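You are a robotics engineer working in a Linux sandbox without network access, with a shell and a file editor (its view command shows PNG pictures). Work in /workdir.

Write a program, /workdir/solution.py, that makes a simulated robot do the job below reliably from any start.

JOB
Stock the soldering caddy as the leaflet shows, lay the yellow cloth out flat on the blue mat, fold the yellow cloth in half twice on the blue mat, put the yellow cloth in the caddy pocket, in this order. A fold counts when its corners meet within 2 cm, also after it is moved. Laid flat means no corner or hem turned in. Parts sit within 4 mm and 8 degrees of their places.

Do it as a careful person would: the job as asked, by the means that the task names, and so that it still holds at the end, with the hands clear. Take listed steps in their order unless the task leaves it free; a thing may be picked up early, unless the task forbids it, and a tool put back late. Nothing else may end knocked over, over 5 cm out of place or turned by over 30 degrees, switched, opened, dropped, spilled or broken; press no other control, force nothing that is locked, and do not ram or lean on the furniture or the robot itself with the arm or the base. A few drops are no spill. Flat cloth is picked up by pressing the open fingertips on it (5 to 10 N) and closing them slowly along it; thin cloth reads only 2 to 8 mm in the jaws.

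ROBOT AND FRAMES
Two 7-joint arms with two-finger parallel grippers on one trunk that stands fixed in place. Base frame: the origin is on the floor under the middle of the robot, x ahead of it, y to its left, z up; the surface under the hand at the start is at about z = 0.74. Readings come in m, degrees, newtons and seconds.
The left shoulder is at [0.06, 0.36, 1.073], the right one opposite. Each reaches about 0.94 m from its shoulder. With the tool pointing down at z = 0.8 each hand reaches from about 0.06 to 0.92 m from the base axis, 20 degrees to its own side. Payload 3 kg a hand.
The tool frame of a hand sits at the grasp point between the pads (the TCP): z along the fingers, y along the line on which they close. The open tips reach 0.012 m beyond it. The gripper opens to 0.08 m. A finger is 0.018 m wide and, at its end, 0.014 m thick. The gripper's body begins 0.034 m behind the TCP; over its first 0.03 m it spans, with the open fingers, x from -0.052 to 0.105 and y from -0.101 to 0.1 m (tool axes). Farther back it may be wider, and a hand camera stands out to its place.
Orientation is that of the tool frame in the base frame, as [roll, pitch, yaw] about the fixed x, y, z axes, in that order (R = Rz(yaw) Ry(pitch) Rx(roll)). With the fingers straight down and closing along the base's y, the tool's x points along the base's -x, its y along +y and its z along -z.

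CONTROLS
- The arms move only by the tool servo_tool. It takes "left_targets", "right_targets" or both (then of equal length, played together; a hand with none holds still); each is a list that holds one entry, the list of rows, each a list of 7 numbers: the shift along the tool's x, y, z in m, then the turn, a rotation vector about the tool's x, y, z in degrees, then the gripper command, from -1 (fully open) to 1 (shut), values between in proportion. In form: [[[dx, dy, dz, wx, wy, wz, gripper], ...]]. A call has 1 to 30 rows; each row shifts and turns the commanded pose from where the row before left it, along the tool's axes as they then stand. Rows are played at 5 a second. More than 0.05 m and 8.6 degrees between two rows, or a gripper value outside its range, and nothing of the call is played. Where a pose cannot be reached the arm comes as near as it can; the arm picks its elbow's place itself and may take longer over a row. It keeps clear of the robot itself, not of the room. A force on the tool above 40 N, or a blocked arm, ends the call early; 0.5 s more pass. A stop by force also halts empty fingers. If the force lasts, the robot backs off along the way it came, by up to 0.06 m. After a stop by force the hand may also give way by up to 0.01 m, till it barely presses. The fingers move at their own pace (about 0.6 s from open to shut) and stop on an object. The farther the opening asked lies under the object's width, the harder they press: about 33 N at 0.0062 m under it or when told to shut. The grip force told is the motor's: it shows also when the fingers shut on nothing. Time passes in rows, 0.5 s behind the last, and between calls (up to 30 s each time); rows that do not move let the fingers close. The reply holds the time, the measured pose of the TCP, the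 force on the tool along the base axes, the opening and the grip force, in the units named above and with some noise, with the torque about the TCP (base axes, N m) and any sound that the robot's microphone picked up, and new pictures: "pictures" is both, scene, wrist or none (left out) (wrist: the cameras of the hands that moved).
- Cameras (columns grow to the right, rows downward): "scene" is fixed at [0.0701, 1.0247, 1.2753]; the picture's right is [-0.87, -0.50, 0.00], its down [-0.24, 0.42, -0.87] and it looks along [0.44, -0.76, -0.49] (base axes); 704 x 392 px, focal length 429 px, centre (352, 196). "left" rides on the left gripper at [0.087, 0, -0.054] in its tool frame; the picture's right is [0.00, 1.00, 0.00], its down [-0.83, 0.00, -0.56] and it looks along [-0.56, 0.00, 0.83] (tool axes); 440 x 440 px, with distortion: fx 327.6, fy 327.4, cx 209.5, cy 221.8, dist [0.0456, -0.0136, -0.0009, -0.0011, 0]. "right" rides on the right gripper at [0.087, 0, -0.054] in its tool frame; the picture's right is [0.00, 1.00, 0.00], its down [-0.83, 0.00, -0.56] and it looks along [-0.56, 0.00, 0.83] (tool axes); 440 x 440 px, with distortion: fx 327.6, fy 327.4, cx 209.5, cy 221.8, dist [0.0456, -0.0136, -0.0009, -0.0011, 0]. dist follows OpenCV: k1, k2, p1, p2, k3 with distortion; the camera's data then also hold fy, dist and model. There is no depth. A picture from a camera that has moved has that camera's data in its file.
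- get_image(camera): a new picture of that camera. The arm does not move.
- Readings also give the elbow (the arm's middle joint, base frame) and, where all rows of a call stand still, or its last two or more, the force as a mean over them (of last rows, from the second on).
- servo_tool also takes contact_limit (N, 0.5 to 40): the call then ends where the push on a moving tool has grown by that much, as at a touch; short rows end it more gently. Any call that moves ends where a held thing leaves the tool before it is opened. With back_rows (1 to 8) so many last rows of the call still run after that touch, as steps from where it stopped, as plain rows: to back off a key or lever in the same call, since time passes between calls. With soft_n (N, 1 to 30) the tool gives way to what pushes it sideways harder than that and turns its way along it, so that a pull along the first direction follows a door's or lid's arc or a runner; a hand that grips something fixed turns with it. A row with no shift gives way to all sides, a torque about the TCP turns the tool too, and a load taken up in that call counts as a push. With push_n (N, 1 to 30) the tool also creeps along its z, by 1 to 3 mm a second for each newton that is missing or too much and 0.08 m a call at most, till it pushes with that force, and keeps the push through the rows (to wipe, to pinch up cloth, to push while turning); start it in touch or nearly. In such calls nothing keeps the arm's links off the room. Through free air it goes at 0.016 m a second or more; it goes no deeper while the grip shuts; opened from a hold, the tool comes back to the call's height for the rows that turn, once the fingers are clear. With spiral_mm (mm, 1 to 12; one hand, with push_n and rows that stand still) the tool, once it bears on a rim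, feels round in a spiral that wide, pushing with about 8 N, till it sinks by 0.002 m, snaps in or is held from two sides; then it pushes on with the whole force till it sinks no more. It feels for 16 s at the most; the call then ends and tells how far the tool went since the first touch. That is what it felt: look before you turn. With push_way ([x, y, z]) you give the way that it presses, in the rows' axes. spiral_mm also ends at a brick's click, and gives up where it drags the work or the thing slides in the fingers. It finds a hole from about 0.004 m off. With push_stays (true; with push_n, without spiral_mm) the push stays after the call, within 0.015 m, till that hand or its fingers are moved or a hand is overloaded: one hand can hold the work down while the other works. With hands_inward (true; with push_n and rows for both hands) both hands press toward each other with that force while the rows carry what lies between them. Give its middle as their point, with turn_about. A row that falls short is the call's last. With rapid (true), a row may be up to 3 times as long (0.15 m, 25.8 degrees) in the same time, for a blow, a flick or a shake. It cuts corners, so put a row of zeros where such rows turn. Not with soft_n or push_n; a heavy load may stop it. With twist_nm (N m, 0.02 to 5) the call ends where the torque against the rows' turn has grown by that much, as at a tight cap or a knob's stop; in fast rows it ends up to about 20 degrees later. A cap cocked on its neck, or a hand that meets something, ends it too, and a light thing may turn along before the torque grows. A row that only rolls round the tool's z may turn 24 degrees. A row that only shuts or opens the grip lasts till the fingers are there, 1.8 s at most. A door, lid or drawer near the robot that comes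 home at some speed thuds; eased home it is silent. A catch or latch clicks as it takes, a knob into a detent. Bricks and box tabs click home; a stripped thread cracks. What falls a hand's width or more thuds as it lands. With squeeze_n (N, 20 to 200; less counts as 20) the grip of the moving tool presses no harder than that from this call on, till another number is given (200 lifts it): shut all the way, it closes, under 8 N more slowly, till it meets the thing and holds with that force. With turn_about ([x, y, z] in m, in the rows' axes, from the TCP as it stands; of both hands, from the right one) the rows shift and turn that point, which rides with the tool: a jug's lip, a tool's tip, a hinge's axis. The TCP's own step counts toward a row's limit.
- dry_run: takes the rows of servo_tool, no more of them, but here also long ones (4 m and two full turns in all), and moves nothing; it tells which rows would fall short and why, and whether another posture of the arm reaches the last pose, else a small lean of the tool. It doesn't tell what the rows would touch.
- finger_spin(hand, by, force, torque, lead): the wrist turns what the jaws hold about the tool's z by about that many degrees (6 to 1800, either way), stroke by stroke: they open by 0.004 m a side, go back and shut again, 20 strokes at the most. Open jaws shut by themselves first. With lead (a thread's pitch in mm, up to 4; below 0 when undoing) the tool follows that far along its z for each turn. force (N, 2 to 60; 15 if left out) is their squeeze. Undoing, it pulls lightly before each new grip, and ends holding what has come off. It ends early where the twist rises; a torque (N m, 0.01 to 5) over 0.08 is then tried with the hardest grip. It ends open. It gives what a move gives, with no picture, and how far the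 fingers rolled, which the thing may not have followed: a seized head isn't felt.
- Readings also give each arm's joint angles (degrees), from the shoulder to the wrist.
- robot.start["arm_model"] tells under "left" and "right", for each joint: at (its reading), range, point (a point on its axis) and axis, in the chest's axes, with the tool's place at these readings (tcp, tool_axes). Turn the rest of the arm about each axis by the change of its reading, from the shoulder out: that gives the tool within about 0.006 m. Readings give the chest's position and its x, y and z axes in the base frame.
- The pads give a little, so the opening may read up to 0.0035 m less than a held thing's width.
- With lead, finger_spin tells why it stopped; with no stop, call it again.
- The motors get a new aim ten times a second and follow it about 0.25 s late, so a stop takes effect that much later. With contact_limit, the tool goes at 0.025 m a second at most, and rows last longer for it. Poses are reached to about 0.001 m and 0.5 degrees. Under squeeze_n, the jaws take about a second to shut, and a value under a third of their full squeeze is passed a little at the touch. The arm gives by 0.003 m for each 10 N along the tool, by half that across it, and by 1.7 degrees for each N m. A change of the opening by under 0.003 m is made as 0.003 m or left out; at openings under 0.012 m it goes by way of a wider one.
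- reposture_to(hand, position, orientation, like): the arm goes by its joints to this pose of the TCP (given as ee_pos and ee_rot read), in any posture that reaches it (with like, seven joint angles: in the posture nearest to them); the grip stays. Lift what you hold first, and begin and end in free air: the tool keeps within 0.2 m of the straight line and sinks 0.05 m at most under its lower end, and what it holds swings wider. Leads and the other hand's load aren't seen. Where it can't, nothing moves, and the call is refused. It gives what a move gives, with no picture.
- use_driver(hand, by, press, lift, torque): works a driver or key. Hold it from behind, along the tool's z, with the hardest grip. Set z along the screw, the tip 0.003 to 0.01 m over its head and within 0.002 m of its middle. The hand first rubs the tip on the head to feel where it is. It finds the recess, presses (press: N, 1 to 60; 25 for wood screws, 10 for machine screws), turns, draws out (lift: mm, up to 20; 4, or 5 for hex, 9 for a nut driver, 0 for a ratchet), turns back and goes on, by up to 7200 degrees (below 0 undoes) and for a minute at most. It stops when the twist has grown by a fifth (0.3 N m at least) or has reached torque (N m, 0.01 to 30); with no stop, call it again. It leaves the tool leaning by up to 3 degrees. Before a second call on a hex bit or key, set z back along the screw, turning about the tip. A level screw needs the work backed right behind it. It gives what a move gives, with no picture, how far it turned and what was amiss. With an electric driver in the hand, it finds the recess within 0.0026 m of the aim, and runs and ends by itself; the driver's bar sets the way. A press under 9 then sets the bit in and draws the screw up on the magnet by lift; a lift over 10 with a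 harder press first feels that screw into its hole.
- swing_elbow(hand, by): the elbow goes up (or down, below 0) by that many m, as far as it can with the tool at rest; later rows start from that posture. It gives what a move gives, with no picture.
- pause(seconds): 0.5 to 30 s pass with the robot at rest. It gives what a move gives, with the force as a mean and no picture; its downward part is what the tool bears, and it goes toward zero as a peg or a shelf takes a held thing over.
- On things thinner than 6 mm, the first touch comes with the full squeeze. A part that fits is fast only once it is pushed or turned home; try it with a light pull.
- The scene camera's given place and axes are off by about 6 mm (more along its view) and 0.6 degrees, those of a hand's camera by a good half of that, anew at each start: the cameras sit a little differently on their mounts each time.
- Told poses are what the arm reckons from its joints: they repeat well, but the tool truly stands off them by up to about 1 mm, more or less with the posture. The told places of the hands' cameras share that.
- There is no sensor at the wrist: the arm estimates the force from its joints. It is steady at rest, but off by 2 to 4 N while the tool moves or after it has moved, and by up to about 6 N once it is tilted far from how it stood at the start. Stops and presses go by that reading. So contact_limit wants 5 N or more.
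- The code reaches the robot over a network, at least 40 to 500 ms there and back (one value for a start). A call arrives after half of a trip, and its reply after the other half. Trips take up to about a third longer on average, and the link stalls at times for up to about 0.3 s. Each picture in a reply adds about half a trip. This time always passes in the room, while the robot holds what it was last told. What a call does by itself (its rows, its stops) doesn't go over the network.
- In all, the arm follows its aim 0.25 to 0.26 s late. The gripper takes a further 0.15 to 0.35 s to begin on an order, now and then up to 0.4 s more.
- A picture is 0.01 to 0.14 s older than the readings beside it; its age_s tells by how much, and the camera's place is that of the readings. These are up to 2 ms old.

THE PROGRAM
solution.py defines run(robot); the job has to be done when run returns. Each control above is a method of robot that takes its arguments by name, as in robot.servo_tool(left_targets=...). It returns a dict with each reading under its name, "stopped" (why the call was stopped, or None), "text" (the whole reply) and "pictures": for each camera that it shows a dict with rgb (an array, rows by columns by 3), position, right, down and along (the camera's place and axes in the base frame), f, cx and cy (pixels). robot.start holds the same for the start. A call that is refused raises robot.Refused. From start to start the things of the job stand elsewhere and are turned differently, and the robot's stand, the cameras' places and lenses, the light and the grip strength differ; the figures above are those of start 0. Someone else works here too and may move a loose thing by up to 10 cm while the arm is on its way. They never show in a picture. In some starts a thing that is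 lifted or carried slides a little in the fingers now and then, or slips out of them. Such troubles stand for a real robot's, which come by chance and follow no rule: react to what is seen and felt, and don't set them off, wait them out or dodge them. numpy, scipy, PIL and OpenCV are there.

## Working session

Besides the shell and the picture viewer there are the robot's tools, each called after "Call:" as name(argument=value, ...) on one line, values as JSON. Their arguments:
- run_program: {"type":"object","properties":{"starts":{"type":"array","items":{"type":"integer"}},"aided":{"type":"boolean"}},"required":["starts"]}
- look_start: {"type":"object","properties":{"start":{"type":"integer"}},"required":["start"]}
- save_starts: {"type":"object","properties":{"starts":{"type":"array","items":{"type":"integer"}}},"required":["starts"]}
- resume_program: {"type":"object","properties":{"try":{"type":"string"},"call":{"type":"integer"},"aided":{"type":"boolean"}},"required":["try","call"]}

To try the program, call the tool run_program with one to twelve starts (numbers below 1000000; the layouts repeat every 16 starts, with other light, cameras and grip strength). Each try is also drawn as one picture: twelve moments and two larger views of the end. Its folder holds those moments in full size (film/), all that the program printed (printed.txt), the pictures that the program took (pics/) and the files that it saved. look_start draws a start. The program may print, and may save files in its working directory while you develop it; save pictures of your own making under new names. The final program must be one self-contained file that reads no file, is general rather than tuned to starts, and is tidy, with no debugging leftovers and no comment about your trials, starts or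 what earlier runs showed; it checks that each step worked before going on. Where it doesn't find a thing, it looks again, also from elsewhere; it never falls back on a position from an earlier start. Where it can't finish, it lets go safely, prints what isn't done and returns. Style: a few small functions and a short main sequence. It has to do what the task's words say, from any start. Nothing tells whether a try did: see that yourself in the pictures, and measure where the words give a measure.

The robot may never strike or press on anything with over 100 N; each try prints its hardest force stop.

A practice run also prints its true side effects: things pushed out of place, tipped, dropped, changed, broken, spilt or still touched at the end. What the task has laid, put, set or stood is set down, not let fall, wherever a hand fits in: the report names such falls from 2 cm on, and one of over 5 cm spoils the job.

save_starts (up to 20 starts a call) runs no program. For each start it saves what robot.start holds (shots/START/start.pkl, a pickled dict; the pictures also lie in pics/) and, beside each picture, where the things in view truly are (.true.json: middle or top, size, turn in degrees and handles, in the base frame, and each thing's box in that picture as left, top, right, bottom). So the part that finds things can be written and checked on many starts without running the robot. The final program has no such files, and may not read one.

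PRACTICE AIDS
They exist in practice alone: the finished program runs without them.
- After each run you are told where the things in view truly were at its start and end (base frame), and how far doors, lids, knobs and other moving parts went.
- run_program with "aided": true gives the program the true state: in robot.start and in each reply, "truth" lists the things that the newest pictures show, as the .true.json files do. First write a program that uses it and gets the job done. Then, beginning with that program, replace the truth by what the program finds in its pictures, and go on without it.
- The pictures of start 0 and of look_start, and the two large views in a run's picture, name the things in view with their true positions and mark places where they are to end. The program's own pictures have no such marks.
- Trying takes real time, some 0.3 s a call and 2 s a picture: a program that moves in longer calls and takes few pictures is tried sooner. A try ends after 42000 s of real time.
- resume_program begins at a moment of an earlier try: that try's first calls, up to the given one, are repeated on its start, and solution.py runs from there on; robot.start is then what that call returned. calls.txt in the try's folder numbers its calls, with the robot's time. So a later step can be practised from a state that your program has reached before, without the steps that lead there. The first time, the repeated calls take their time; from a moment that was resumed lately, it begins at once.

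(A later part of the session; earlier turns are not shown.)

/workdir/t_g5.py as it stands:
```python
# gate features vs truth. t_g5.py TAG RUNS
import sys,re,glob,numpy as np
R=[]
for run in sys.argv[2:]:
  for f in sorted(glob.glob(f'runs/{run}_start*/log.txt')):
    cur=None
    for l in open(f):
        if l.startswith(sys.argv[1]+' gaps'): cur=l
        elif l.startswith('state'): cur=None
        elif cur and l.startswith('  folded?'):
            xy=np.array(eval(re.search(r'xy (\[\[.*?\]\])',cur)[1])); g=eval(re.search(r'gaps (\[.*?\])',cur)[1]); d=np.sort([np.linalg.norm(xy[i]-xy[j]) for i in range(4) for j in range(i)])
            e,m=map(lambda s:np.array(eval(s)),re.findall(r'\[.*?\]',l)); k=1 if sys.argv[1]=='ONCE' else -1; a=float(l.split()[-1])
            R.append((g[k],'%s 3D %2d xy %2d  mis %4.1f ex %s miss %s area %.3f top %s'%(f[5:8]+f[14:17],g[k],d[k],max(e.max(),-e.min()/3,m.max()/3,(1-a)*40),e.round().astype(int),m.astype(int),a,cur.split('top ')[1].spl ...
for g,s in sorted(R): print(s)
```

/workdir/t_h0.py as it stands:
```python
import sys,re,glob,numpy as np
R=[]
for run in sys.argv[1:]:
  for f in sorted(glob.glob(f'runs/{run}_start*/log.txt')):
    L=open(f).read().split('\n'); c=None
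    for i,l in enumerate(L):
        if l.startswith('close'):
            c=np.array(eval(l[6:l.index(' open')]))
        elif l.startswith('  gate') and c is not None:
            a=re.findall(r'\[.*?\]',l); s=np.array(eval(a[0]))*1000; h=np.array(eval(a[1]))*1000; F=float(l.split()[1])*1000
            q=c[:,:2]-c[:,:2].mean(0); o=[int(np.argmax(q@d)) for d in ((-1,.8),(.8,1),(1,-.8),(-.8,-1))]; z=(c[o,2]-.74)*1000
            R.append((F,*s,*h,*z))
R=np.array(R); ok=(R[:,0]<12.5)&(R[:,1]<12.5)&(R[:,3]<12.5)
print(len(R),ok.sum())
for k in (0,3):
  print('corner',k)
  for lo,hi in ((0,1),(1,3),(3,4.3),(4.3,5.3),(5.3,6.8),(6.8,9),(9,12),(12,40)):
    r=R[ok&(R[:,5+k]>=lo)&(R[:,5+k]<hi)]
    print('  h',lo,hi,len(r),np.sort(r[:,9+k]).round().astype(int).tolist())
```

Call:
run_program(starts=[848,849,850,851,852,853,854,855,857,859,861,862], aided=true)

```text
start 848: the program ran to its end; ended at 1497 s after 561 calls; force stops 1, the hardest at 61 N; side effects: none; picture: runs/055_start848/film.png
truly, at the start (base frame, m): cleaner bottle middle [0.698, 0.386, 0.796], turned -94.0 degrees; flux bottle middle [0.765, 0.28, 0.78], turned 42.0 degrees; solder paste jar middle [0.619, 0.386, 0.772], turned -90.0 degrees; solder tube middle [0.535, 0.329, 0.789], turned -87.0 degrees; tip tinner pot middle [0.555, 0.386, 0.767], turned -90.0 degrees; solder mask bottle middle [0.407, 0.283, 0.752], turned 90.0 degrees; swab box middle [0.486, 0.417, 0.788], turned 84.0 degrees; braid box middle [0.491, 0.32, 0.776], turned -90.0 degrees; yellow cloth middle [0.544, -0.3, 0.756], its own corners [[0.636, -0.247, 0.742], [0.602, -0.327, 0.741], [0.504, -0.332, 0.741], [0.467, -0.223, 0.741]], 32% lying open; blue mat top [0.795, 0.095, 0.74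], turned 90.0 degrees; caddy pocket top [0.585, 0.041, 0.754], turned -90.0 degrees; soldering caddy middle [0.585, 0.104, 0.761], turned -90.0 degrees; caddy board middle [0.585, 0.17, 0.75], turned -90.0 degrees
truly, at the end (base frame, m): cleaner bottle middle [0.698, 0.386, 0.796], turned -94.0 degrees; flux bottle middle [0.765, 0.28, 0.78], turned 42.0 degrees; solder paste jar middle [0.619, 0.386, 0.772], turned -90.0 degrees; solder tube middle [0.535, 0.329, 0.789], turned -87.0 degrees; tip tinner pot middle [0.555, 0.386, 0.767], turned -90.0 degrees; solder mask bottle middle [0.407, 0.283, 0.752], turned 90.0 degrees; swab box middle [0.486, 0.417, 0.788], turned 84.0 degrees; braid box middle [0.491, 0.32, 0.776], turned -90.0 degrees; yellow cloth middle [0.628, -0.331, 0.746], its own corners [[0.771, -0.337, 0.741], [0.685, -0.159, 0.754], [0.434, -0.285, 0.75], [0.584, -0.391, 0.741]], 78% lying open; blue mat top [0.795, 0.095, 0.74], turned 90.0 degrees; caddy pocket top [0.585, 0.041, 0.754], turned -90.0 degrees; logger box middle [0.525, -0.61, 0.76], turned -87.0 degrees; servo box middle [0.685, -0.61, 0.757], turned -87.0 degrees; brown carton left wall middle [0.565, -0.77, 0.748], turned to 2.0 degrees (shut 90.0, open 0.0); brown carton left bottom flap middle [0.485, -0.77, 0.748], turned to 0.0 degrees (shut 90.0, open 0.0); brown carton left top flap middle [0.645, -0.77, 0.748], turned to 0.0 degrees (shut 90.0, open 0.0)
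truly, parts that move: brown carton left bottom flap turns from 90 (shut) to 0 (open) degrees: 0 at the start, 0 to 0 on the way, 0 at the end; brown carton front bottom flap turns from 90 (shut) to 0 (open) degrees: 0 at the start, 0 to 0 on the way, 0 at the end; brown carton left wall turns from 90 (shut) to 0 (open) degrees: 2 at the start, 2 to 2 on the way, 2 at the end; brown carton left top flap turns from 90 (shut) to 0 (open) degrees: 0 at the start, 0 to 0 on the way, 0 at the end
UNFINISHED time

start 849: the program ran to its end; ended at 1450 s after 541 calls; force stops 2, the hardest at 57 N; side effects: none; picture: runs/055_start849/film.png
truly, at the start (base frame, m): cleaner bottle middle [0.62, 0.485, 0.796], turned 93.0 degrees; flux bottle middle [0.615, 0.404, 0.79], turned -68.0 degrees; solder paste jar middle [0.519, 0.408, 0.772], turned -146.0 degrees; solder tube middle [0.556, 0.461, 0.789], turned -54.0 degrees; tip tinner pot middle [0.533, 0.529, 0.765], turned -121.0 degrees; solder mask bottle middle [0.408, 0.534, 0.776], turned 127.0 degrees; swab box middle [0.638, 0.538, 0.778], turned 165.0 degrees; braid box middle [0.36, 0.431, 0.749], turned -52.0 degrees; yellow cloth middle [0.592, -0.141, 0.757], its own corners [[0.702, -0.122, 0.744], [0.647, -0.193, 0.741], [0.547, -0.156, 0.741], [0.551, -0.037, 0.741]], 28% lying open; blue mat top [0.745, 0.195, 0.74], turned 90.0 degrees; caddy pocket top [0.535, 0.141, 0.754], turned -90.0 degrees; soldering caddy middle [0.535, 0.204, 0.761], turned -90.0 degrees; caddy board middle [0.535, 0.27, 0.75], turned -90.0 degrees
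truly, at the end (base frame, m): cleaner bottle middle [0.62, 0.485, 0.796], turned 93.0 degrees; flux bottle middle [0.615, 0.404, 0.79], turned -68.0 degrees; solder paste jar middle [0.519, 0.408, 0.772], turned -145.0 degrees; solder tube middle [0.556, 0.461, 0.789], turned -54.0 degrees; tip tinner pot middle [0.533, 0.529, 0.765], turned -121.0 degrees; solder mask bottle middle [0.408, 0.534, 0.776], turned 127.0 degrees; swab box middle [0.638, 0.538, 0.778], turned 165.0 degrees; braid box middle [0.36, 0.431, 0.749], turned -52.0 degrees; yellow cloth middle [0.572, -0.188, 0.755], its own corners [[0.461, -0.208, 0.804], [0.584, -0.351, 0.741], [0.657, -0.128, 0.741], [0.588, -0.023, 0.755]], 47% lying open; servo box middle [0.635, -0.51, 0.757], turned -87.0 degrees; logger box middle [0.475, -0.51, 0.76], turned -87.0 degrees; soldering caddy middle [0.535, 0.204, 0.761], turned -90.0 degrees; caddy board middle [0.535, 0.27, 0.75], turned -90.0 degrees; brown carton left top flap middle [0.595, -0.67, 0.748], turned to 0.0 degrees (shut 90.0, open 0.0); brown carton left wall middle [0.515, -0.67, 0.748], turned to 2.0 degrees (shut 90.0, open 0.0); screen box middle [0.695, -0.68, 0.755], turned -87.0 degrees
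truly, parts that move: brown carton left top flap turns from 90 (shut) to 0 (open) degrees: 0 at the start, 0 to 0 on the way, 0 at the end; brown carton back bottom flap turns from 90 (shut) to 0 (open) degrees: 0 at the start, 0 to 0 on the way, 0 at the end; brown carton back wall turns from 90 (shut) to 0 (open) degrees: 178 at the start, 178 to 178 on the way, 178 at the end; brown carton left wall turns from 90 (shut) to 0 (open) degrees: 2 at the start, 2 to 2 on the way, 2 at the end; brown carton left bottom flap turns from 90 (shut) to 0 (open) degrees: 0 at the start, 0 to 0 on the way, 0 at the end; brown carton front top flap turns from 90 (shut) to 0 (open) degrees: 0 at the start, 0 to 0 on the way, 0 at the end
UNFINISHED time

start 850: the program ran to its end; ended at 1510 s after 537 calls; force stops 0; side effects: none; picture: runs/055_start850/film.png
truly, at the start (base frame, m): cleaner bottle middle [0.662, 0.561, 0.796], turned 57.0 degrees; flux bottle middle [0.697, 0.436, 0.78], turned -138.0 degrees; solder paste jar middle [0.571, 0.524, 0.772], turned -102.0 degrees; solder tube middle [0.462, 0.589, 0.779], turned 14.0 degrees; tip tinner pot middle [0.505, 0.536, 0.767], turned -90.0 degrees; solder mask bottle middle [0.591, 0.586, 0.776], turned 178.0 degrees; swab box middle [0.417, 0.637, 0.752], turned 169.0 degrees; braid box middle [0.359, 0.456, 0.749], turned 122.0 degrees; yellow cloth middle [0.565, -0.078, 0.758], its own corners [[0.669, -0.064, 0.745], [0.614, -0.122, 0.741], [0.529, -0.1, 0.741], [0.509, 0.001, 0.741]], 29% lying open; blue mat top [0.745, 0.245, 0.74], turned 90.0 degrees; caddy pocket top [0.535, 0.191, 0.754], turned -90.0 degrees; soldering caddy middle [0.535, 0.254, 0.761], turned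 -90.0 degrees; caddy board middle [0.535, 0.32, 0.75], turned -90.0 degrees
truly, at the end (base frame, m): cleaner bottle middle [0.662, 0.561, 0.796], turned 57.0 degrees; flux bottle middle [0.697, 0.436, 0.78], turned -138.0 degrees; solder paste jar middle [0.571, 0.524, 0.772], turned -102.0 degrees; tip tinner pot middle [0.505, 0.536, 0.767], turned -90.0 degrees; solder mask bottle middle [0.591, 0.586, 0.776], turned 178.0 degrees; yellow cloth middle [0.622, -0.126, 0.742], its own corners [[0.789, -0.25, 0.741], [0.5, -0.286, 0.752], [0.458, 0.0, 0.741], [0.742, 0.039, 0.741]], 98% lying open; blue mat top [0.745, 0.245, 0.74], turned 90.0 degrees; caddy pocket top [0.535, 0.191, 0.754], turned -90.0 degrees; logger box middle [0.475, -0.46, 0.76], turned -87.0 degrees; servo box middle [0.635, -0.46, 0.757], turned -87.0 degrees; soldering caddy middle [0.535, 0.254, 0.761], turned -90.0 degrees; brown carton left bottom flap middle [0.435, -0.62, 0.748], turned to 0.0 degrees (shut 90.0, open 0.0); brown carton left wall middle [0.515, -0.62, 0.748], turned to 2.0 degrees (shut 90.0, open 0.0); caddy board middle [0.535, 0.32, 0.75], turned -90.0 degrees; brown carton left top flap middle [0.595, -0.62, 0.748], turned to 0.0 degrees (shut 90.0, open 0.0); brown carton middle [0.515, -0.655, 0.742], turned -90.0 degrees
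truly, parts that move: brown carton left wall turns from 90 (shut) to 0 (open) degrees: 2 at the start, 2 to 2 on the way, 2 at the end; brown carton back wall turns from 90 (shut) to 0 (open) degrees: 178 at the start, 178 to 178 on the way, 178 at the end; brown carton left top flap turns from 90 (shut) to 0 (open) degrees: 0 at the start, 0 to 0 on the way, 0 at the end; brown carton front top flap turns from 90 (shut) to 0 (open) degrees: 0 at the start, 0 to 0 on the way, 0 at the end; brown carton left bottom flap turns from 90 (shut) to 0 (open) degrees: 0 at the start, 0 to 0 on the way, 0 at the end; brown carton back bottom flap turns from 90 (shut) to 0 (open) degrees: 0 at the start, 0 to 0 on the way, 0 at the end
UNFINISHED time

start 851: the program ran to its end; ended at 1503 s after 575 calls; force stops 1, the hardest at 65 N; side effects: none; picture: runs/055_start851/film.png
truly, at the start (base frame, m): cleaner bottle middle [0.581, 0.386, 0.796], turned -90.0 degrees; flux bottle middle [0.676, 0.287, 0.754], turned 89.0 degrees; solder paste jar middle [0.514, 0.46, 0.757], turned 4.0 degrees; solder tube middle [0.579, 0.439, 0.779], turned 136.0 degrees; tip tinner pot middle [0.454, 0.431, 0.764], turned -66.0 degrees; solder mask bottle middle [0.436, 0.347, 0.786], turned -58.0 degrees; swab box middle [0.502, 0.327, 0.788], turned 70.0 degrees; braid box middle [0.372, 0.38, 0.776], turned -116.0 degrees; yellow cloth middle [0.447, -0.254, 0.762], its own corners [[0.544, -0.235, 0.741], [0.485, -0.3, 0.741], [0.408, -0.291, 0.741], [0.458, -0.149, 0.76]], 22% lying open; blue mat top [0.695, 0.095, 0.74], turned 90.0 degrees; caddy pocket top [0.485, 0.041, 0.754], turned -90.0 degrees; caddy leaflet middle [0.793, -0.002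, 0.873], turned -83.0 degrees; soldering caddy middle [0.485, 0.104, 0.761], turned -90.0 degrees; caddy board middle [0.485, 0.17, 0.75], turned -90.0 degrees
truly, at the end (base frame, m): cleaner bottle middle [0.581, 0.386, 0.796], turned -90.0 degrees; flux bottle middle [0.676, 0.287, 0.754], turned 89.0 degrees; solder paste jar middle [0.514, 0.46, 0.757], turned 4.0 degrees; solder tube middle [0.579, 0.439, 0.779], turned 136.0 degrees; tip tinner pot middle [0.454, 0.432, 0.764], turned -66.0 degrees; solder mask bottle middle [0.436, 0.347, 0.786], turned -58.0 degrees; swab box middle [0.502, 0.327, 0.788], turned 70.0 degrees; braid box middle [0.372, 0.38, 0.776], turned -116.0 degrees; yellow cloth middle [0.495, -0.275, 0.742], its own corners [[0.395, -0.454, 0.751], [0.676, -0.378, 0.741], [0.591, -0.094, 0.743], [0.324, -0.189, 0.747]], 98% lying open; blue mat top [0.695, 0.095, 0.74], turned 90.0 degrees; caddy pocket top [0.485, 0.041, 0.754], turned -90.0 degrees; logger box middle [0.425, -0.61, 0.76], turned -87.0 degrees; servo box middle [0.585, -0.61, 0.757], turned -87.0 degrees; brown carton left bottom flap middle [0.385, -0.77, 0.748], turned to 0.0 degrees (shut 90.0, open 0.0); brown carton left wall middle [0.465, -0.77, 0.748], turned to 2.0 degrees (shut 90.0, open 0.0); brown carton left top flap middle [0.545, -0.77, 0.748], turned to 0.0 degrees (shut 90.0, open 0.0)
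truly, parts that move: brown carton left top flap turns from 90 (shut) to 0 (open) degrees: 0 at the start, 0 to 0 on the way, 0 at the end; brown carton left bottom flap turns from 90 (shut) to 0 (open) degrees: 0 at the start, 0 to 0 on the way, 0 at the end; brown carton left wall turns from 90 (shut) to 0 (open) degrees: 2 at the start, 2 to 2 on the way, 2 at the end
UNFINISHED time

start 852: the program ran to its end; ended at 1386 s after 459 calls; force stops 0; side effects: none; picture: runs/055_start852/film.png
truly, at the start (base frame, m): cleaner bottle middle [0.535, 0.547, 0.76], turned -11.0 degrees; flux bottle middle [0.585, 0.339, 0.78], turned -31.0 degrees; solder paste jar middle [0.469, 0.436, 0.772], turned -90.0 degrees; solder tube middle [0.492, 0.521, 0.75], turned 180.0 degrees; tip tinner pot middle [0.376, 0.491, 0.762], turned 155.0 degrees; solder mask bottle middle [0.308, 0.431, 0.786], turned -23.0 degrees; swab box middle [0.26, 0.533, 0.761], turned -48.0 degrees; braid box middle [0.28, 0.377, 0.772], turned 175.0 degrees; yellow cloth middle [0.441, -0.191, 0.756], its own corners [[0.527, -0.11, 0.743], [0.511, -0.207, 0.741], [0.411, -0.235, 0.741], [0.356, -0.118, 0.751]], 32% lying open; blue mat top [0.645, 0.145, 0.74], turned 90.0 degrees; caddy pocket top [0.435, 0.091, 0.754], turned -90.0 degrees; soldering caddy middle [0.435, 0.154, 0.761], turned -90.0 degrees; caddy board middle [0.435, 0.22, 0.75], turned -90.0 degrees; caddy leaflet middle [0.772, 0.101, 0.873], turned -106.0 degrees
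truly, at the end (base frame, m): cleaner bottle middle [0.535, 0.547, 0.76], turned -11.0 degrees; flux bottle middle [0.585, 0.339, 0.78], turned -31.0 degrees; solder paste jar middle [0.469, 0.436, 0.772], turned -90.0 degrees; solder tube middle [0.492, 0.521, 0.75], turned 180.0 degrees; tip tinner pot middle [0.376, 0.491, 0.762], turned 155.0 degrees; solder mask bottle middle [0.308, 0.431, 0.786], turned -23.0 degrees; swab box middle [0.26, 0.533, 0.761], turned -48.0 degrees; braid box middle [0.28, 0.377, 0.772], turned 175.0 degrees; yellow cloth middle [0.466, -0.245, 0.744], its own corners [[0.645, -0.322, 0.754], [0.398, -0.416, 0.748], [0.316, -0.163, 0.741], [0.526, -0.082, 0.755]], 89% lying open; blue mat top [0.645, 0.145, 0.74], turned 90.0 degrees; caddy pocket top [0.435, 0.091, 0.754], turned -90.0 degrees; servo box middle [0.535, -0.56, 0.757], turned -87.0 degrees; caddy leaflet middle [0.772, 0.101, 0.873], turned -106.0 degrees; soldering caddy middle [0.435, 0.154, 0.761], turned -90.0 degrees; caddy board middle [0.435, 0.22, 0.75], turned -90.0 degrees; logger box middle [0.375, -0.56, 0.76], turned -87.0 degrees
truly, parts that move: brown carton left top flap turns from 90 (shut) to 0 (open) degrees: 0 at the start, 0 to 0 on the way, 0 at the end; brown carton left wall turns from 90 (shut) to 0 (open) degrees: 2 at the start, 2 to 2 on the way, 2 at the end; brown carton left bottom flap turns from 90 (shut) to 0 (open) degrees: 0 at the start, 0 to 0 on the way, 0 at the end; brown carton front top flap turns from 90 (shut) to 0 (open) degrees: 0 at the start, 0 to 0 on the way, 0 at the end
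UNFINISHED time

start 853: the program ran to its end; ended at 1251 s after 463 calls; force stops 0; side effects: none; picture: runs/055_start853/film.png
truly, at the start (base frame, m): cleaner bottle middle [0.585, 0.415, 0.796], turned -73.0 degrees; flux bottle middle [0.634, 0.287, 0.78], turned 59.0 degrees; solder paste jar middle [0.483, 0.384, 0.772], turned -107.0 degrees; solder tube middle [0.386, 0.319, 0.789], turned -96.0 degrees; tip tinner pot middle [0.334, 0.278, 0.763], turned -179.0 degrees; solder mask bottle middle [0.54, 0.324, 0.786], turned -116.0 degrees; swab box middle [0.38, 0.496, 0.761], turned 19.0 degrees; braid box middle [0.356, 0.384, 0.776], turned -178.0 degrees; yellow cloth middle [0.423, -0.243, 0.759], its own corners [[0.526, -0.217, 0.741], [0.47, -0.289, 0.741], [0.378, -0.267, 0.741], [0.434, -0.158, 0.785]], 27% lying open; blue mat top [0.695, 0.095, 0.74], turned 90.0 degrees; caddy pocket top [0.485, 0.041, 0.754], turned -90.0 degrees; soldering caddy middle [0.485, 0.104, 0.761], turned -90.0 degrees; caddy board middle [0.485, 0.17, 0.75], turned -90.0 degrees; caddy leaflet middle [0.821, 0.151, 0.873], turned -99.0 degrees
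truly, at the end (base frame, m): cleaner bottle middle [0.585, 0.415, 0.796], turned -73.0 degrees; flux bottle middle [0.634, 0.287, 0.78], turned 59.0 degrees; solder paste jar middle [0.483, 0.384, 0.772], turned -107.0 degrees; solder tube middle [0.386, 0.319, 0.789], turned -96.0 degrees; tip tinner pot middle [0.334, 0.278, 0.763], turned -179.0 degrees; solder mask bottle middle [0.54, 0.324, 0.786], turned -116.0 degrees; swab box middle [0.38, 0.496, 0.761], turned 19.0 degrees; braid box middle [0.356, 0.384, 0.776], turned -178.0 degrees; yellow cloth middle [0.611, -0.345, 0.745], its own corners [[0.417, -0.28, 0.741], [0.687, -0.161, 0.741], [0.768, -0.404, 0.751], [0.571, -0.471, 0.774]], 82% lying open; blue mat top [0.695, 0.095, 0.74], turned 90.0 degrees; caddy pocket top [0.485, 0.041, 0.754], turned -90.0 degrees; logger box middle [0.425, -0.61, 0.76], turned -87.0 degrees; servo box middle [0.585, -0.61, 0.757], turned -87.0 degrees; brown carton left wall middle [0.465, -0.77, 0.748], turned to 2.0 degrees (shut 90.0, open 0.0); brown carton left top flap middle [0.545, -0.77, 0.748], turned to 0.0 degrees (shut 90.0, open 0.0); brown carton left bottom flap middle [0.385, -0.77, 0.748], turned to 0.0 degrees (shut 90.0, open 0.0)
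truly, parts that move: brown carton left wall turns from 90 (shut) to 0 (open) degrees: 2 at the start, 2 to 2 on the way, 2 at the end; brown carton left bottom flap turns from 90 (shut) to 0 (open) degrees: 0 at the start, 0 to 0 on the way, 0 at the end; brown carton left top flap turns from 90 (shut) to 0 (open) degrees: 0 at the start, 0 to 0 on the way, 0 at the end
UNFINISHED time

start 854: the program ran to its end; ended at 1228 s after 447 calls; force stops 1, the hardest at 48 N; side effects: none; picture: runs/055_start854/film.png
truly, at the start (base frame, m): cleaner bottle middle [0.717, 0.423, 0.76], turned -42.0 degrees; flux bottle middle [0.688, 0.24, 0.78], turned 131.0 degrees; solder paste jar middle [0.372, 0.405, 0.757], turned -141.0 degrees; solder tube middle [0.61, 0.346, 0.789], turned 146.0 degrees; tip tinner pot middle [0.572, 0.274, 0.767], turned 154.0 degrees; solder mask bottle middle [0.484, 0.261, 0.786], turned -13.0 degrees; swab box middle [0.529, 0.35, 0.788], turned -70.0 degrees; braid box middle [0.476, 0.35, 0.776], turned -70.0 degrees; yellow cloth middle [0.498, -0.24, 0.76], its own corners [[0.6, -0.232, 0.742], [0.534, -0.287, 0.741], [0.444, -0.23, 0.741], [0.542, -0.165, 0.749]], 24% lying open; blue mat top [0.745, 0.045, 0.74], turned 90.0 degrees; caddy pocket top [0.535, -0.009, 0.754], turned -90.0 degrees; soldering caddy middle [0.535, 0.054, 0.761], turned -90.0 degrees; caddy board middle [0.535, 0.12, 0.75], turned -90.0 degrees; caddy leaflet middle [0.87, 0.01, 0.873], turned -92.0 degrees
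truly, at the end (base frame, m): cleaner bottle middle [0.717, 0.423, 0.76], turned -42.0 degrees; flux bottle middle [0.688, 0.24, 0.78], turned 131.0 degrees; solder paste jar middle [0.372, 0.405, 0.757], turned -141.0 degrees; solder tube middle [0.61, 0.346, 0.789], turned 146.0 degrees; tip tinner pot middle [0.572, 0.274, 0.767], turned 154.0 degrees; solder mask bottle middle [0.484, 0.261, 0.786], turned -13.0 degrees; swab box middle [0.529, 0.35, 0.788], turned -70.0 degrees; braid box middle [0.476, 0.35, 0.776], turned -70.0 degrees; yellow cloth middle [0.563, -0.394, 0.755], its own corners [[0.516, -0.341, 0.747], [0.511, -0.25, 0.757], [0.633, -0.336, 0.783], [0.634, -0.455, 0.746]], 38% lying open; blue mat top [0.745, 0.045, 0.74], turned 90.0 degrees; caddy pocket top [0.535, -0.009, 0.754], turned -90.0 degrees; servo box middle [0.635, -0.66, 0.757], turned -87.0 degrees; logger box middle [0.475, -0.66, 0.76], turned -87.0 degrees; soldering caddy middle [0.535, 0.054, 0.761], turned -90.0 degrees; caddy board middle [0.535, 0.12, 0.75], turned -90.0 degrees; carton leaflet middle [0.944, -0.8, 0.873], turned -90.0 degrees
truly, parts that move: brown carton left bottom flap turns from 90 (shut) to 0 (open) degrees: 0 at the start, 0 to 0 on the way, 0 at the end; brown carton left wall turns from 90 (shut) to 0 (open) degrees: 2 at the start, 2 to 2 on the way, 2 at the end; brown carton left top flap turns from 90 (shut) to 0 (open) degrees: 0 at the start, 0 to 0 on the way, 0 at the end
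UNFINISHED time

start 855: the program ran to its end; ended at 1213 s after 437 calls; force stops 2, the hardest at 52 N; side effects: none; picture: runs/055_start855/film.png
truly, at the start (base frame, m): cleaner bottle middle [0.609, 0.383, 0.796], turned 0.0 degrees; flux bottle middle [0.635, 0.264, 0.78], turned -74.0 degrees; solder paste jar middle [0.462, 0.419, 0.772], turned -36.0 degrees; solder tube middle [0.504, 0.303, 0.789], turned 1.0 degrees; tip tinner pot middle [0.452, 0.328, 0.767], turned -155.0 degrees; solder mask bottle middle [0.296, 0.262, 0.752], turned 92.0 degrees; swab box middle [0.401, 0.405, 0.788], turned 99.0 degrees; braid box middle [0.37, 0.355, 0.776], turned -12.0 degrees; yellow cloth middle [0.539, -0.231, 0.759], its own corners [[0.642, -0.227, 0.755], [0.581, -0.289, 0.741], [0.487, -0.235, 0.741], [0.551, -0.141, 0.741]], 25% lying open; blue mat top [0.695, 0.095, 0.74], turned 90.0 degrees; caddy pocket top [0.485, 0.041, 0.754], turned -90.0 degrees; soldering caddy middle [0.485, 0.104, 0.761], turned -90.0 degrees; caddy board middle [0.485, 0.17, 0.75], turned -90.0 degrees; caddy leaflet middle [0.812, 0.01, 0.873], turned -83.0 degrees
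truly, at the end (base frame, m): cleaner bottle middle [0.609, 0.383, 0.796], turned 0.0 degrees; flux bottle middle [0.635, 0.264, 0.78], turned -74.0 degrees; solder paste jar middle [0.462, 0.419, 0.772], turned -36.0 degrees; solder tube middle [0.504, 0.303, 0.789], turned 1.0 degrees; tip tinner pot middle [0.452, 0.328, 0.767], turned -155.0 degrees; swab box middle [0.401, 0.405, 0.788], turned 99.0 degrees; braid box middle [0.37, 0.355, 0.776], turned -12.0 degrees; yellow cloth middle [0.511, -0.265, 0.743], its own corners [[0.345, -0.178, 0.745], [0.626, -0.133, 0.741], [0.679, -0.38, 0.748], [0.4, -0.429, 0.753]], 90% lying open; blue mat top [0.695, 0.095, 0.74], turned 90.0 degrees; caddy pocket top [0.485, 0.041, 0.754], turned -90.0 degrees; logger box middle [0.425, -0.61, 0.76], turned -87.0 degrees; servo box middle [0.585, -0.61, 0.757], turned -87.0 degrees; brown carton left bottom flap middle [0.385, -0.77, 0.748], turned to 0.0 degrees (shut 90.0, open 0.0); brown carton left wall middle [0.465, -0.77, 0.748], turned to 2.0 degrees (shut 90.0, open 0.0); brown carton front bottom flap middle [0.381, -0.805, 0.742], turned to 0.0 degrees (shut 90.0, open 0.0); brown carton left top flap middle [0.545, -0.77, 0.748], turned to 0.0 degrees (shut 90.0, open 0.0)
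truly, parts that move: brown carton left bottom flap turns from 90 (shut) to 0 (open) degrees: 0 at the start, 0 to 0 on the way, 0 at the end; brown carton left wall turns from 90 (shut) to 0 (open) degrees: 2 at the start, 2 to 2 on the way, 2 at the end; brown carton left top flap turns from 90 (shut) to 0 (open) degrees: 0 at the start, 0 to 0 on the way, 0 at the end; brown carton front top flap turns from 90 (shut) to 0 (open) degrees: 0 at the start, 0 to 0 on the way, 0 at the end; brown carton front bottom flap turns from 90 (shut) to 0 (open) degrees: 0 at the start, 0 to 0 on the way, 0 at the end
UNFINISHED time

start 857: the program ran to its end; ended at 1347 s after 536 calls; force stops 1, the hardest at 70 N; side effects: none; picture: runs/055_start857/film.png
truly, at the start (base frame, m): cleaner bottle middle [0.607, 0.485, 0.76], turned -1.0 degrees; flux bottle middle [0.635, 0.283, 0.78], turned -162.0 degrees; solder paste jar middle [0.546, 0.367, 0.772], turned -179.0 degrees; solder tube middle [0.528, 0.412, 0.789], turned -63.0 degrees; tip tinner pot middle [0.453, 0.418, 0.767], turned 157.0 degrees; solder mask bottle middle [0.315, 0.461, 0.752], turned -105.0 degrees; swab box middle [0.391, 0.386, 0.788], turned -90.0 degrees; braid box middle [0.311, 0.389, 0.749], turned 65.0 degrees; yellow cloth middle [0.54, -0.257, 0.757], its own corners [[0.653, -0.233, 0.741], [0.584, -0.3, 0.741], [0.447, -0.271, 0.744], [0.565, -0.203, 0.764]], 26% lying open; blue mat top [0.695, 0.095, 0.74], turned 90.0 degrees; caddy pocket top [0.485, 0.041, 0.754], turned -90.0 degrees; soldering caddy middle [0.485, 0.104, 0.761], turned -90.0 degrees; caddy board middle [0.485, 0.17, 0.75], turned -90.0 degrees; caddy leaflet middle [0.805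, 0.22, 0.873], turned -83.0 degrees
truly, at the end (base frame, m): cleaner bottle middle [0.607, 0.485, 0.76], turned -1.0 degrees; flux bottle middle [0.635, 0.283, 0.78], turned -162.0 degrees; solder paste jar middle [0.546, 0.367, 0.772], turned -179.0 degrees; solder tube middle [0.528, 0.412, 0.789], turned -63.0 degrees; tip tinner pot middle [0.453, 0.418, 0.767], turned 157.0 degrees; solder mask bottle middle [0.315, 0.461, 0.752], turned -105.0 degrees; swab box middle [0.391, 0.386, 0.788], turned -90.0 degrees; braid box middle [0.311, 0.389, 0.749], turned 65.0 degrees; yellow cloth middle [0.492, -0.276, 0.744], its own corners [[0.503, -0.127, 0.741], [0.379, -0.346, 0.746], [0.363, -0.353, 0.754], [0.505, -0.13, 0.749]], 46% lying open; caddy pocket top [0.485, 0.041, 0.754], turned -90.0 degrees; soldering caddy middle [0.485, 0.104, 0.761], turned -90.0 degrees; caddy board middle [0.485, 0.17, 0.75], turned -90.0 degrees; caddy leaflet middle [0.805, 0.22, 0.873], turned -83.0 degrees; servo box middle [0.585, -0.61, 0.757], turned -87.0 degrees
truly, parts that move: brown carton left bottom flap turns from 90 (shut) to 0 (open) degrees: 0 at the start, 0 to 0 on the way, 0 at the end; brown carton left wall turns from 90 (shut) to 0 (open) degrees: 2 at the start, 2 to 2 on the way, 2 at the end; brown carton front bottom flap turns from 90 (shut) to 0 (open) degrees: 0 at the start, 0 to 0 on the way, 0 at the end; brown carton left top flap turns from 90 (shut) to 0 (open) degrees: 0 at the start, 0 to 0 on the way, 0 at the end
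UNFINISHED time

start 859: the program ran to its end; ended at 1318 s after 473 calls; force stops 0; side effects: none; picture: runs/055_start859/film.png
truly, at the start (base frame, m): cleaner bottle middle [0.631, 0.436, 0.796], turned -90.0 degrees; flux bottle middle [0.69, 0.359, 0.78], turned -88.0 degrees; solder paste jar middle [0.58, 0.371, 0.772], turned -48.0 degrees; solder tube middle [0.55, 0.483, 0.779], turned 134.0 degrees; tip tinner pot middle [0.501, 0.413, 0.767], turned -70.0 degrees; solder mask bottle middle [0.351, 0.442, 0.752], turned -89.0 degrees; swab box middle [0.447, 0.486, 0.778], turned -11.0 degrees; braid box middle [0.38, 0.337, 0.772], turned 28.0 degrees; yellow cloth middle [0.539, -0.233, 0.762], its own corners [[0.631, -0.21, 0.741], [0.572, -0.283, 0.741], [0.487, -0.229, 0.743], [0.584, -0.168, 0.744]], 20% lying open; blue mat top [0.745, 0.145, 0.74], turned 90.0 degrees; caddy pocket top [0.535, 0.091, 0.754], turned -90.0 degrees; soldering caddy middle [0.535, 0.154, 0.761], turned -90.0 degrees; caddy board middle [0.535, 0.22, 0.75], turned -90.0 degrees; caddy leaflet middle [0.836, 0.225, 0.873], turned -91.0 degrees
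truly, at the end (base frame, m): cleaner bottle middle [0.631, 0.436, 0.796], turned -90.0 degrees; flux bottle middle [0.69, 0.359, 0.78], turned -88.0 degrees; solder paste jar middle [0.58, 0.371, 0.772], turned -48.0 degrees; solder tube middle [0.55, 0.483, 0.779], turned 134.0 degrees; tip tinner pot middle [0.501, 0.413, 0.767], turned -70.0 degrees; solder mask bottle middle [0.351, 0.442, 0.752], turned -89.0 degrees; swab box middle [0.447, 0.486, 0.778], turned -11.0 degrees; braid box middle [0.38, 0.337, 0.772], turned 28.0 degrees; yellow cloth middle [0.588, -0.231, 0.742], its own corners [[0.704, -0.057, 0.741], [0.739, -0.339, 0.741], [0.484, -0.399, 0.756], [0.424, -0.112, 0.746]], 99% lying open; blue mat top [0.745, 0.145, 0.74], turned 90.0 degrees; caddy pocket top [0.535, 0.091, 0.754], turned -90.0 degrees; logger box middle [0.475, -0.56, 0.76], turned -87.0 degrees; servo box middle [0.635, -0.56, 0.757], turned -87.0 degrees; brown carton left bottom flap middle [0.435, -0.72, 0.748], turned to 0.0 degrees (shut 90.0, open 0.0); brown carton left wall middle [0.515, -0.72, 0.748], turned to 2.0 degrees (shut 90.0, open 0.0); soldering caddy middle [0.535, 0.154, 0.761], turned -90.0 degrees
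truly, parts that move: brown carton left bottom flap turns from 90 (shut) to 0 (open) degrees: 0 at the start, 0 to 0 on the way, 0 at the end; brown carton left wall turns from 90 (shut) to 0 (open) degrees: 2 at the start, 2 to 2 on the way, 2 at the end; brown carton left top flap turns from 90 (shut) to 0 (open) degrees: 0 at the start, 0 to 0 on the way, 0 at the end
UNFINISHED time

start 861: the program ran to its end; ended at 1333 s after 490 calls; force stops 1, the hardest at 40 N; side effects: none; picture: runs/055_start861/film.png
truly, at the start (base frame, m): cleaner bottle middle [0.745, 0.404, 0.76], turned 88.0 degrees; flux bottle middle [0.685, 0.239, 0.78], turned 94.0 degrees; solder paste jar middle [0.537, 0.326, 0.772], turned -156.0 degrees; solder tube middle [0.42, 0.435, 0.779], turned 99.0 degrees; tip tinner pot middle [0.505, 0.386, 0.767], turned -90.0 degrees; solder mask bottle middle [0.614, 0.414, 0.786], turned 162.0 degrees; swab box middle [0.432, 0.38, 0.788], turned -47.0 degrees; braid box middle [0.441, 0.32, 0.776], turned -90.0 degrees; yellow cloth middle [0.567, -0.191, 0.759], its own corners [[0.673, -0.178, 0.741], [0.602, -0.247, 0.741], [0.518, -0.182, 0.741], [0.623, -0.124, 0.755]], 27% lying open; blue mat top [0.745, 0.095, 0.74], turned 90.0 degrees; soldering caddy middle [0.535, 0.104, 0.761], turned -90.0 degrees; caddy board middle [0.535, 0.17, 0.75], turned -90.0 degrees; caddy leaflet middle [0.871, 0.167, 0.873], turned -91.0 degrees
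truly, at the end (base frame, m): flux bottle middle [0.685, 0.239, 0.78], turned 94.0 degrees; solder paste jar middle [0.537, 0.326, 0.772], turned -156.0 degrees; solder tube middle [0.42, 0.435, 0.779], turned 99.0 degrees; tip tinner pot middle [0.505, 0.386, 0.767], turned -90.0 degrees; solder mask bottle middle [0.614, 0.414, 0.786], turned 162.0 degrees; swab box middle [0.432, 0.38, 0.788], turned -47.0 degrees; braid box middle [0.441, 0.32, 0.776], turned -90.0 degrees; yellow cloth middle [0.539, 0.039, 0.758], its own corners [[0.603, 0.104, 0.755], [0.608, 0.103, 0.761], [0.613, 0.11, 0.758], [0.611, 0.104, 0.757]], 26% lying open; blue mat top [0.745, 0.095, 0.74], turned 90.0 degrees; caddy pocket top [0.535, 0.041, 0.754], turned -90.0 degrees; soldering caddy middle [0.535, 0.104, 0.761], turned -90.0 degrees; caddy board middle [0.535, 0.17, 0.75], turned -90.0 degrees; caddy leaflet middle [0.871, 0.167, 0.873], turned -91.0 degrees
truly, parts that move: brown carton left bottom flap turns from 90 (shut) to 0 (open) degrees: 0 at the start, 0 to 0 on the way, 0 at the end; brown carton left wall turns from 90 (shut) to 0 (open) degrees: 2 at the start, 2 to 2 on the way, 2 at the end; brown carton left top flap turns from 90 (shut) to 0 (open) degrees: 0 at the start, 0 to 0 on the way, 0 at the end; brown carton front top flap turns from 90 (shut) to 0 (open) degrees: 0 at the start, 0 to 0 on the way, 0 at the end
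stow_cloth done 1332.3

start 862: the program ran to its end; ended at 1156 s after 460 calls; force stops 1, the hardest at 49 N; side effects: none; picture: runs/055_start862/film.png
truly, at the start (base frame, m): cleaner bottle middle [0.376, 0.403, 0.796], turned -142.0 degrees; flux bottle middle [0.642, 0.275, 0.78], turned 120.0 degrees; solder paste jar middle [0.519, 0.438, 0.762], turned 63.0 degrees; solder tube middle [0.448, 0.368, 0.789], turned -150.0 degrees; tip tinner pot middle [0.452, 0.418, 0.767], turned 3.0 degrees; solder mask bottle middle [0.494, 0.3, 0.786], turned -26.0 degrees; swab box middle [0.516, 0.369, 0.788], turned -131.0 degrees; braid box middle [0.384, 0.342, 0.776], turned -2.0 degrees; yellow cloth middle [0.504, -0.246, 0.759], its own corners [[0.6, -0.207, 0.745], [0.559, -0.28, 0.741], [0.42, -0.276, 0.741], [0.468, -0.162, 0.753]], 25% lying open; blue mat top [0.695, 0.095, 0.74], turned 90.0 degrees; caddy pocket top [0.485, 0.041, 0.754], turned -90.0 degrees; caddy leaflet middle [0.809, 0.185, 0.873], turned -88.0 degrees; soldering caddy middle [0.485, 0.104, 0.761], turned -90.0 degrees; caddy board middle [0.485, 0.17, 0.75], turned -90.0 degrees
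truly, at the end (base frame, m): cleaner bottle middle [0.376, 0.403, 0.796], turned -142.0 degrees; flux bottle middle [0.642, 0.275, 0.78], turned 120.0 degrees; solder paste jar middle [0.519, 0.438, 0.762], turned 63.0 degrees; solder tube middle [0.448, 0.368, 0.789], turned -150.0 degrees; tip tinner pot middle [0.452, 0.418, 0.767], turned 3.0 degrees; solder mask bottle middle [0.494, 0.3, 0.786], turned -26.0 degrees; swab box middle [0.516, 0.369, 0.788], turned -131.0 degrees; braid box middle [0.384, 0.342, 0.776], turned -2.0 degrees; yellow cloth middle [0.555, -0.292, 0.755], its own corners [[0.613, -0.315, 0.743], [0.597, -0.447, 0.747], [0.595, -0.24, 0.741], [0.503, -0.149, 0.747]], 36% lying open; blue mat top [0.695, 0.095, 0.74], turned 90.0 degrees; caddy pocket top [0.485, 0.041, 0.754], turned -90.0 degrees; servo box middle [0.585, -0.61, 0.757], turned -87.0 degrees; logger box middle [0.425, -0.61, 0.76], turned -87.0 degrees; soldering caddy middle [0.485, 0.104, 0.761], turned -90.0 degrees; caddy board middle [0.485, 0.17, 0.75], turned -90.0 degrees; brown carton left top flap middle [0.545, -0.77, 0.748], turned to 0.0 degrees (shut 90.0, open 0.0)
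truly, parts that move: brown carton left bottom flap turns from 90 (shut) to 0 (open) degrees: 0 at the start, 0 to 0 on the way, 0 at the end; brown carton left wall turns from 90 (shut) to 0 (open) degrees: 2 at the start, 2 to 2 on the way, 2 at the end; brown carton left top flap turns from 90 (shut) to 0 (open) degrees: 0 at the start, 0 to 0 on the way, 0 at the end
UNFINISHED time
```

```bash
cd /workdir; python3 t_line.py 055 | cut -c1-330; python3 t_g5.py TWICE 055 | cut -c1-30 | tr '\n' ';'; echo; python3 t_g5.py POCKET 055; python3 t_bend2.py 055; python3 t_h0.py 055 | head -10; python3 t_chat.py 55; grep -c "REGRIP" runs/05[45]_start*/log.txt | sed 's/runs.//;s/_start//;s/.log.txt//' | tr '\n' ' '; grep -c "PINCH FAILED" runs/05[45]_start*/log.txt | sed 's/runs.//;s/_start//;s/.log.txt//' | tr '\n' ' '
```

```text
848: 31w 29w 37s 81s 96<h3=16 @375>s 98uuu<F12h0=8 @626>s 97<s0=16s2=13 @715>s 96u<s0=13 @832>s 97<s0=16s2=17 @918>s 98u<s0=15 @1024>s 97<s0=20 @1117>s 98uu<s0=14 @1272>w 45s 44s 51s 52s
849: 26w 41s 52w 54s 94u<m3=23s0=22s2=28 @314>s! 90<m3=13s0=51s2=42 @431>s 97u<OK @559> O7 T46 T45 P14 True 15f 33s 47s 72s 74s 72s 76s 70s 74s! 73s 95uu<h0=16h1=19h3=12 @1427>w
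850: 29w 37s 36w 58s 73s 28w 39s 72s 85uu<F30s1=26s3=33 @540>s 89u<F25s1=29 @657>s 87u<m1=13s1=32s3=32 @770>s 41w 37s 39s 93u<m1=22s0=17s1=23 @1017>s 95u<m0=19s0=25 @1132>s 34w! 33w 41s 97uuu<h0=10 @1474>s
851: 20w 37s 56s 61s 95u<OK @330> O9 T16 P12 True 15f 36s 50w 53s 77s 97u<s0=15 @808>s 99<m3=13s2=18 @872>s 97uu<s0=15 @1055>s 97u<s0=16 @1156>s 96u<s0=15 @1299>s 96uu<s0=12 @1472>s
852: 31s 51s 71s 88u<m2=16s3=27 @348>s 98uu<place @549>s 87<m2=15s2=39 @655>s 67s 71s 68s 66w 41s 47s 49s 70s 94u<m3=15s0=37s2=23 @1223>s! 91u<m1=13m3=16s0=48s2=26 @1353>s!
853: 26w 30s 52s 94u<s0=18 @272>s 99uu<OK @432> O11 T22 P20 False 15f 33s 57s 51s 69s 77s 85uu<m3=19s2=48s3=32 @973>s 97<s0=17s2=14 @1085>s 92uu<m2=25s1=61 @1215>s
854: 23w 32s 42s 38s 37s 29w 33s! 33w 37s 55s 56s 93u<F24s0=33s2=19 @659>s 98uu<s2=15 @786>s! 95<F15s0=15s2=35 @877>s 98uu<OK @1040> O7 T16 P23 False 14f
855: 24w 26w 40s 55s 55s 79s 95uu<OK @465> O14! O10 44w 36s 42s 42s 37w 41s 60s 87u<m0=25s0=38s1=30s3=63 @961>s 79s 70s 92u<F16 @1177>s
857: 25w 42s 48w 44s 97u<place @314>s 75s 93u<F20s0=32s2=20 @481>s 97u<OK @596> O4 T23 False 25w 19w 42s 76s 97u<OK @933> O10! O10 44w 34s 63s 95uu<OK @1241> O24! O19
859: 18w 38s 48s 74s 94u<m1=14s0=18 @324>s 93u<OK @463> O10 T17 P16 False 16f 39s 38s 77s 86u<F35s0=64s2=22 @894>s 80s 88<F30s0=40s2=24 @1035>s 98u<m3=13s0=14s2=17 @1144>s 96<s0=14s2=23 @1218>s 98<m3=13s0=17s2=17 @1284>s
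861: 26w 36s 42s 39s! 38w 28w 38s 58s 60s 83s 33w 42s 76s 98<F12s2=15 @715>s 90uu<m2=22m3=17s1=66s2=49s3=23 @853>s 79s 92u<F14s0=18s2=23 @1039>s 94u<OK @1174> O11 T16 P12 True
862: 24w 45s 82s 80s 97u<OK @308> O4! O12 42w 33s 47s 46w 27w 24w 35s 38s 92u<s0=21 @781>s 89uu<F33s0=38s2=39 @908>s 97<OK @972> O16 T53 False 26w 18w 29w
055851 3D 16 xy 13  mis  3.3 e;055854 3D 16 xy 15  mis  4.4 e;055861 3D 16 xy 15  mis  4.1 e;055859 3D 17 xy 13  mis  3.9 e;055853 3D 22 xy 22  mis  5.4 e;055857 3D 23 xy 22  mis  8.0 e;055849 3D 45 xy 44  mis  5.5 e;055849 3D 46 xy 45  mis  5.7 e;055862 3D 53 xy 53  mis 14.9 e;
055851 3D 12 xy  9  mis  7.0 ex [5 7 6 4] miss [4 4 2 6] area 1.063 top 28
055861 3D 12 xy 11  mis  7.5 ex [6 7 8 5] miss [6 2 4 4] area 1.075 top 31
055849 3D 14 xy 13  mis  9.8 ex [10  5  6  4] miss [8 3 3 3] area 1.071 top 29
055859 3D 16 xy 14  mis 11.8 ex [ 5 12  8  6] miss [ 6  5 10  7] area 1.079 top 38
055853 3D 20 xy 17  mis 15.6 ex [ 7 16  7  6] miss [ 4  4 12  6] area 1.096 top 34
055854 3D 23 xy 22  mis 13.2 ex [11 12 13  7] miss [ 8  3  6 12] area 1.127 top 38
124
none
  z -30-2 n13: z 1.1 -> [1. 1. 1.] 1.4 miss 8.1 -> 9.2 w [23. 24. 29.]
  z 2-8 n8: z 5.0 -> [3. 4. 7.] 4.9 miss 4.8 -> 3.9 w [23. 23. 28.]
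  z 8-13 n6: z 11.5 -> [ 8. 10. 13.] 9.8 miss 2.3 -> 4.3 w [23. 24. 30.]
  z 13-50 n15: z 15.6 -> [14. 15. 18.] 14.5 miss 3.4 -> 3.0 w [22. 23. 33.]
direct
  z -30-2 n7: z 1.0 -> [1. 1. 1.] 1.0 miss 10.1 -> 11.3 w [18. 18. 19.]
  z 2-8 n5: z 7.2 -> [1. 1. 5.] 2.6 miss 5.8 -> 6.4 w [16. 18. 19.]
  z 8-13 n25: z 11.1 -> [2. 4. 6.] 5.5 miss 3.3 -> 2.6 w [17. 19. 20.]
  z 13-50 n45: z 17.6 -> [ 3.  5. 12.] 8.0 miss 5.2 -> 2.5 w [18. 18. 20.]
side
94 44
corner 0
  h 0 1 8 [1, 1, 1, 1, 1, 1, 2, 4]
  h 1 3 5 [1, 2, 4, 4, 4]
  h 3 4.3 1 [5]
  h 4.3 5.3 4 [3, 5, 6, 6]
  h 5.3 6.8 4 [1, 5, 8, 12]
  h 6.8 9 7 [1, 1, 8, 9, 9, 10, 18]
  h 9 12 8 [12, 12, 13, 13, 13, 14, 14, 14]
  h 12 40 7 [14, 15, 15, 15, 15, 16, 17]
l 0.08 0.12 3 stops []
l 0.12 0.2 40 stops [([54], 'push')]
l 0.2 1 129 stops []
r -1 -0.15 1 stops []
r -0.15 -0.1 2 stops []
r -0.1 -0.05 11 stops [([44], 'give')]
r -0.05 0 15 stops [([61], 'give'), ([48], 'give')]
r 0 0.015 13 stops []
r 0.015 0.03 1 stops [([52], 'push')]
r 0.03 0.05 16 stops [([49], 'push')]
r 0.05 0.08 31 stops [([57], 'push'), ([65], 'push'), ([70], 'push')]
r 0.08 0.12 48 stops [([40], 'push')]
r 0.12 0.2 54 stops []
r 0.2 1 22 stops []
054833:1 054835:1 054836:1 054837:0 054839:0 054841:2 054842:0 054843:2 054844:0 054845:1 054846:1 054847:0 055848:0 055849:2 055850:1 055851:0 055852:2 055853:0 055854:2 055855:1 055857:1 055859:0 055861:2 055862:1 054833:1 054835:1 054836:1 054837:0 054839:0 054841:1 054842:2 054843:0 054844:0 054845:1 054846:0 054847:1 055848:0 055849:2 055850:1 055851:0 055852:2 055853:0 055854:2 055855:1 055857:2 055859:0 055861:1 055862:1 
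```

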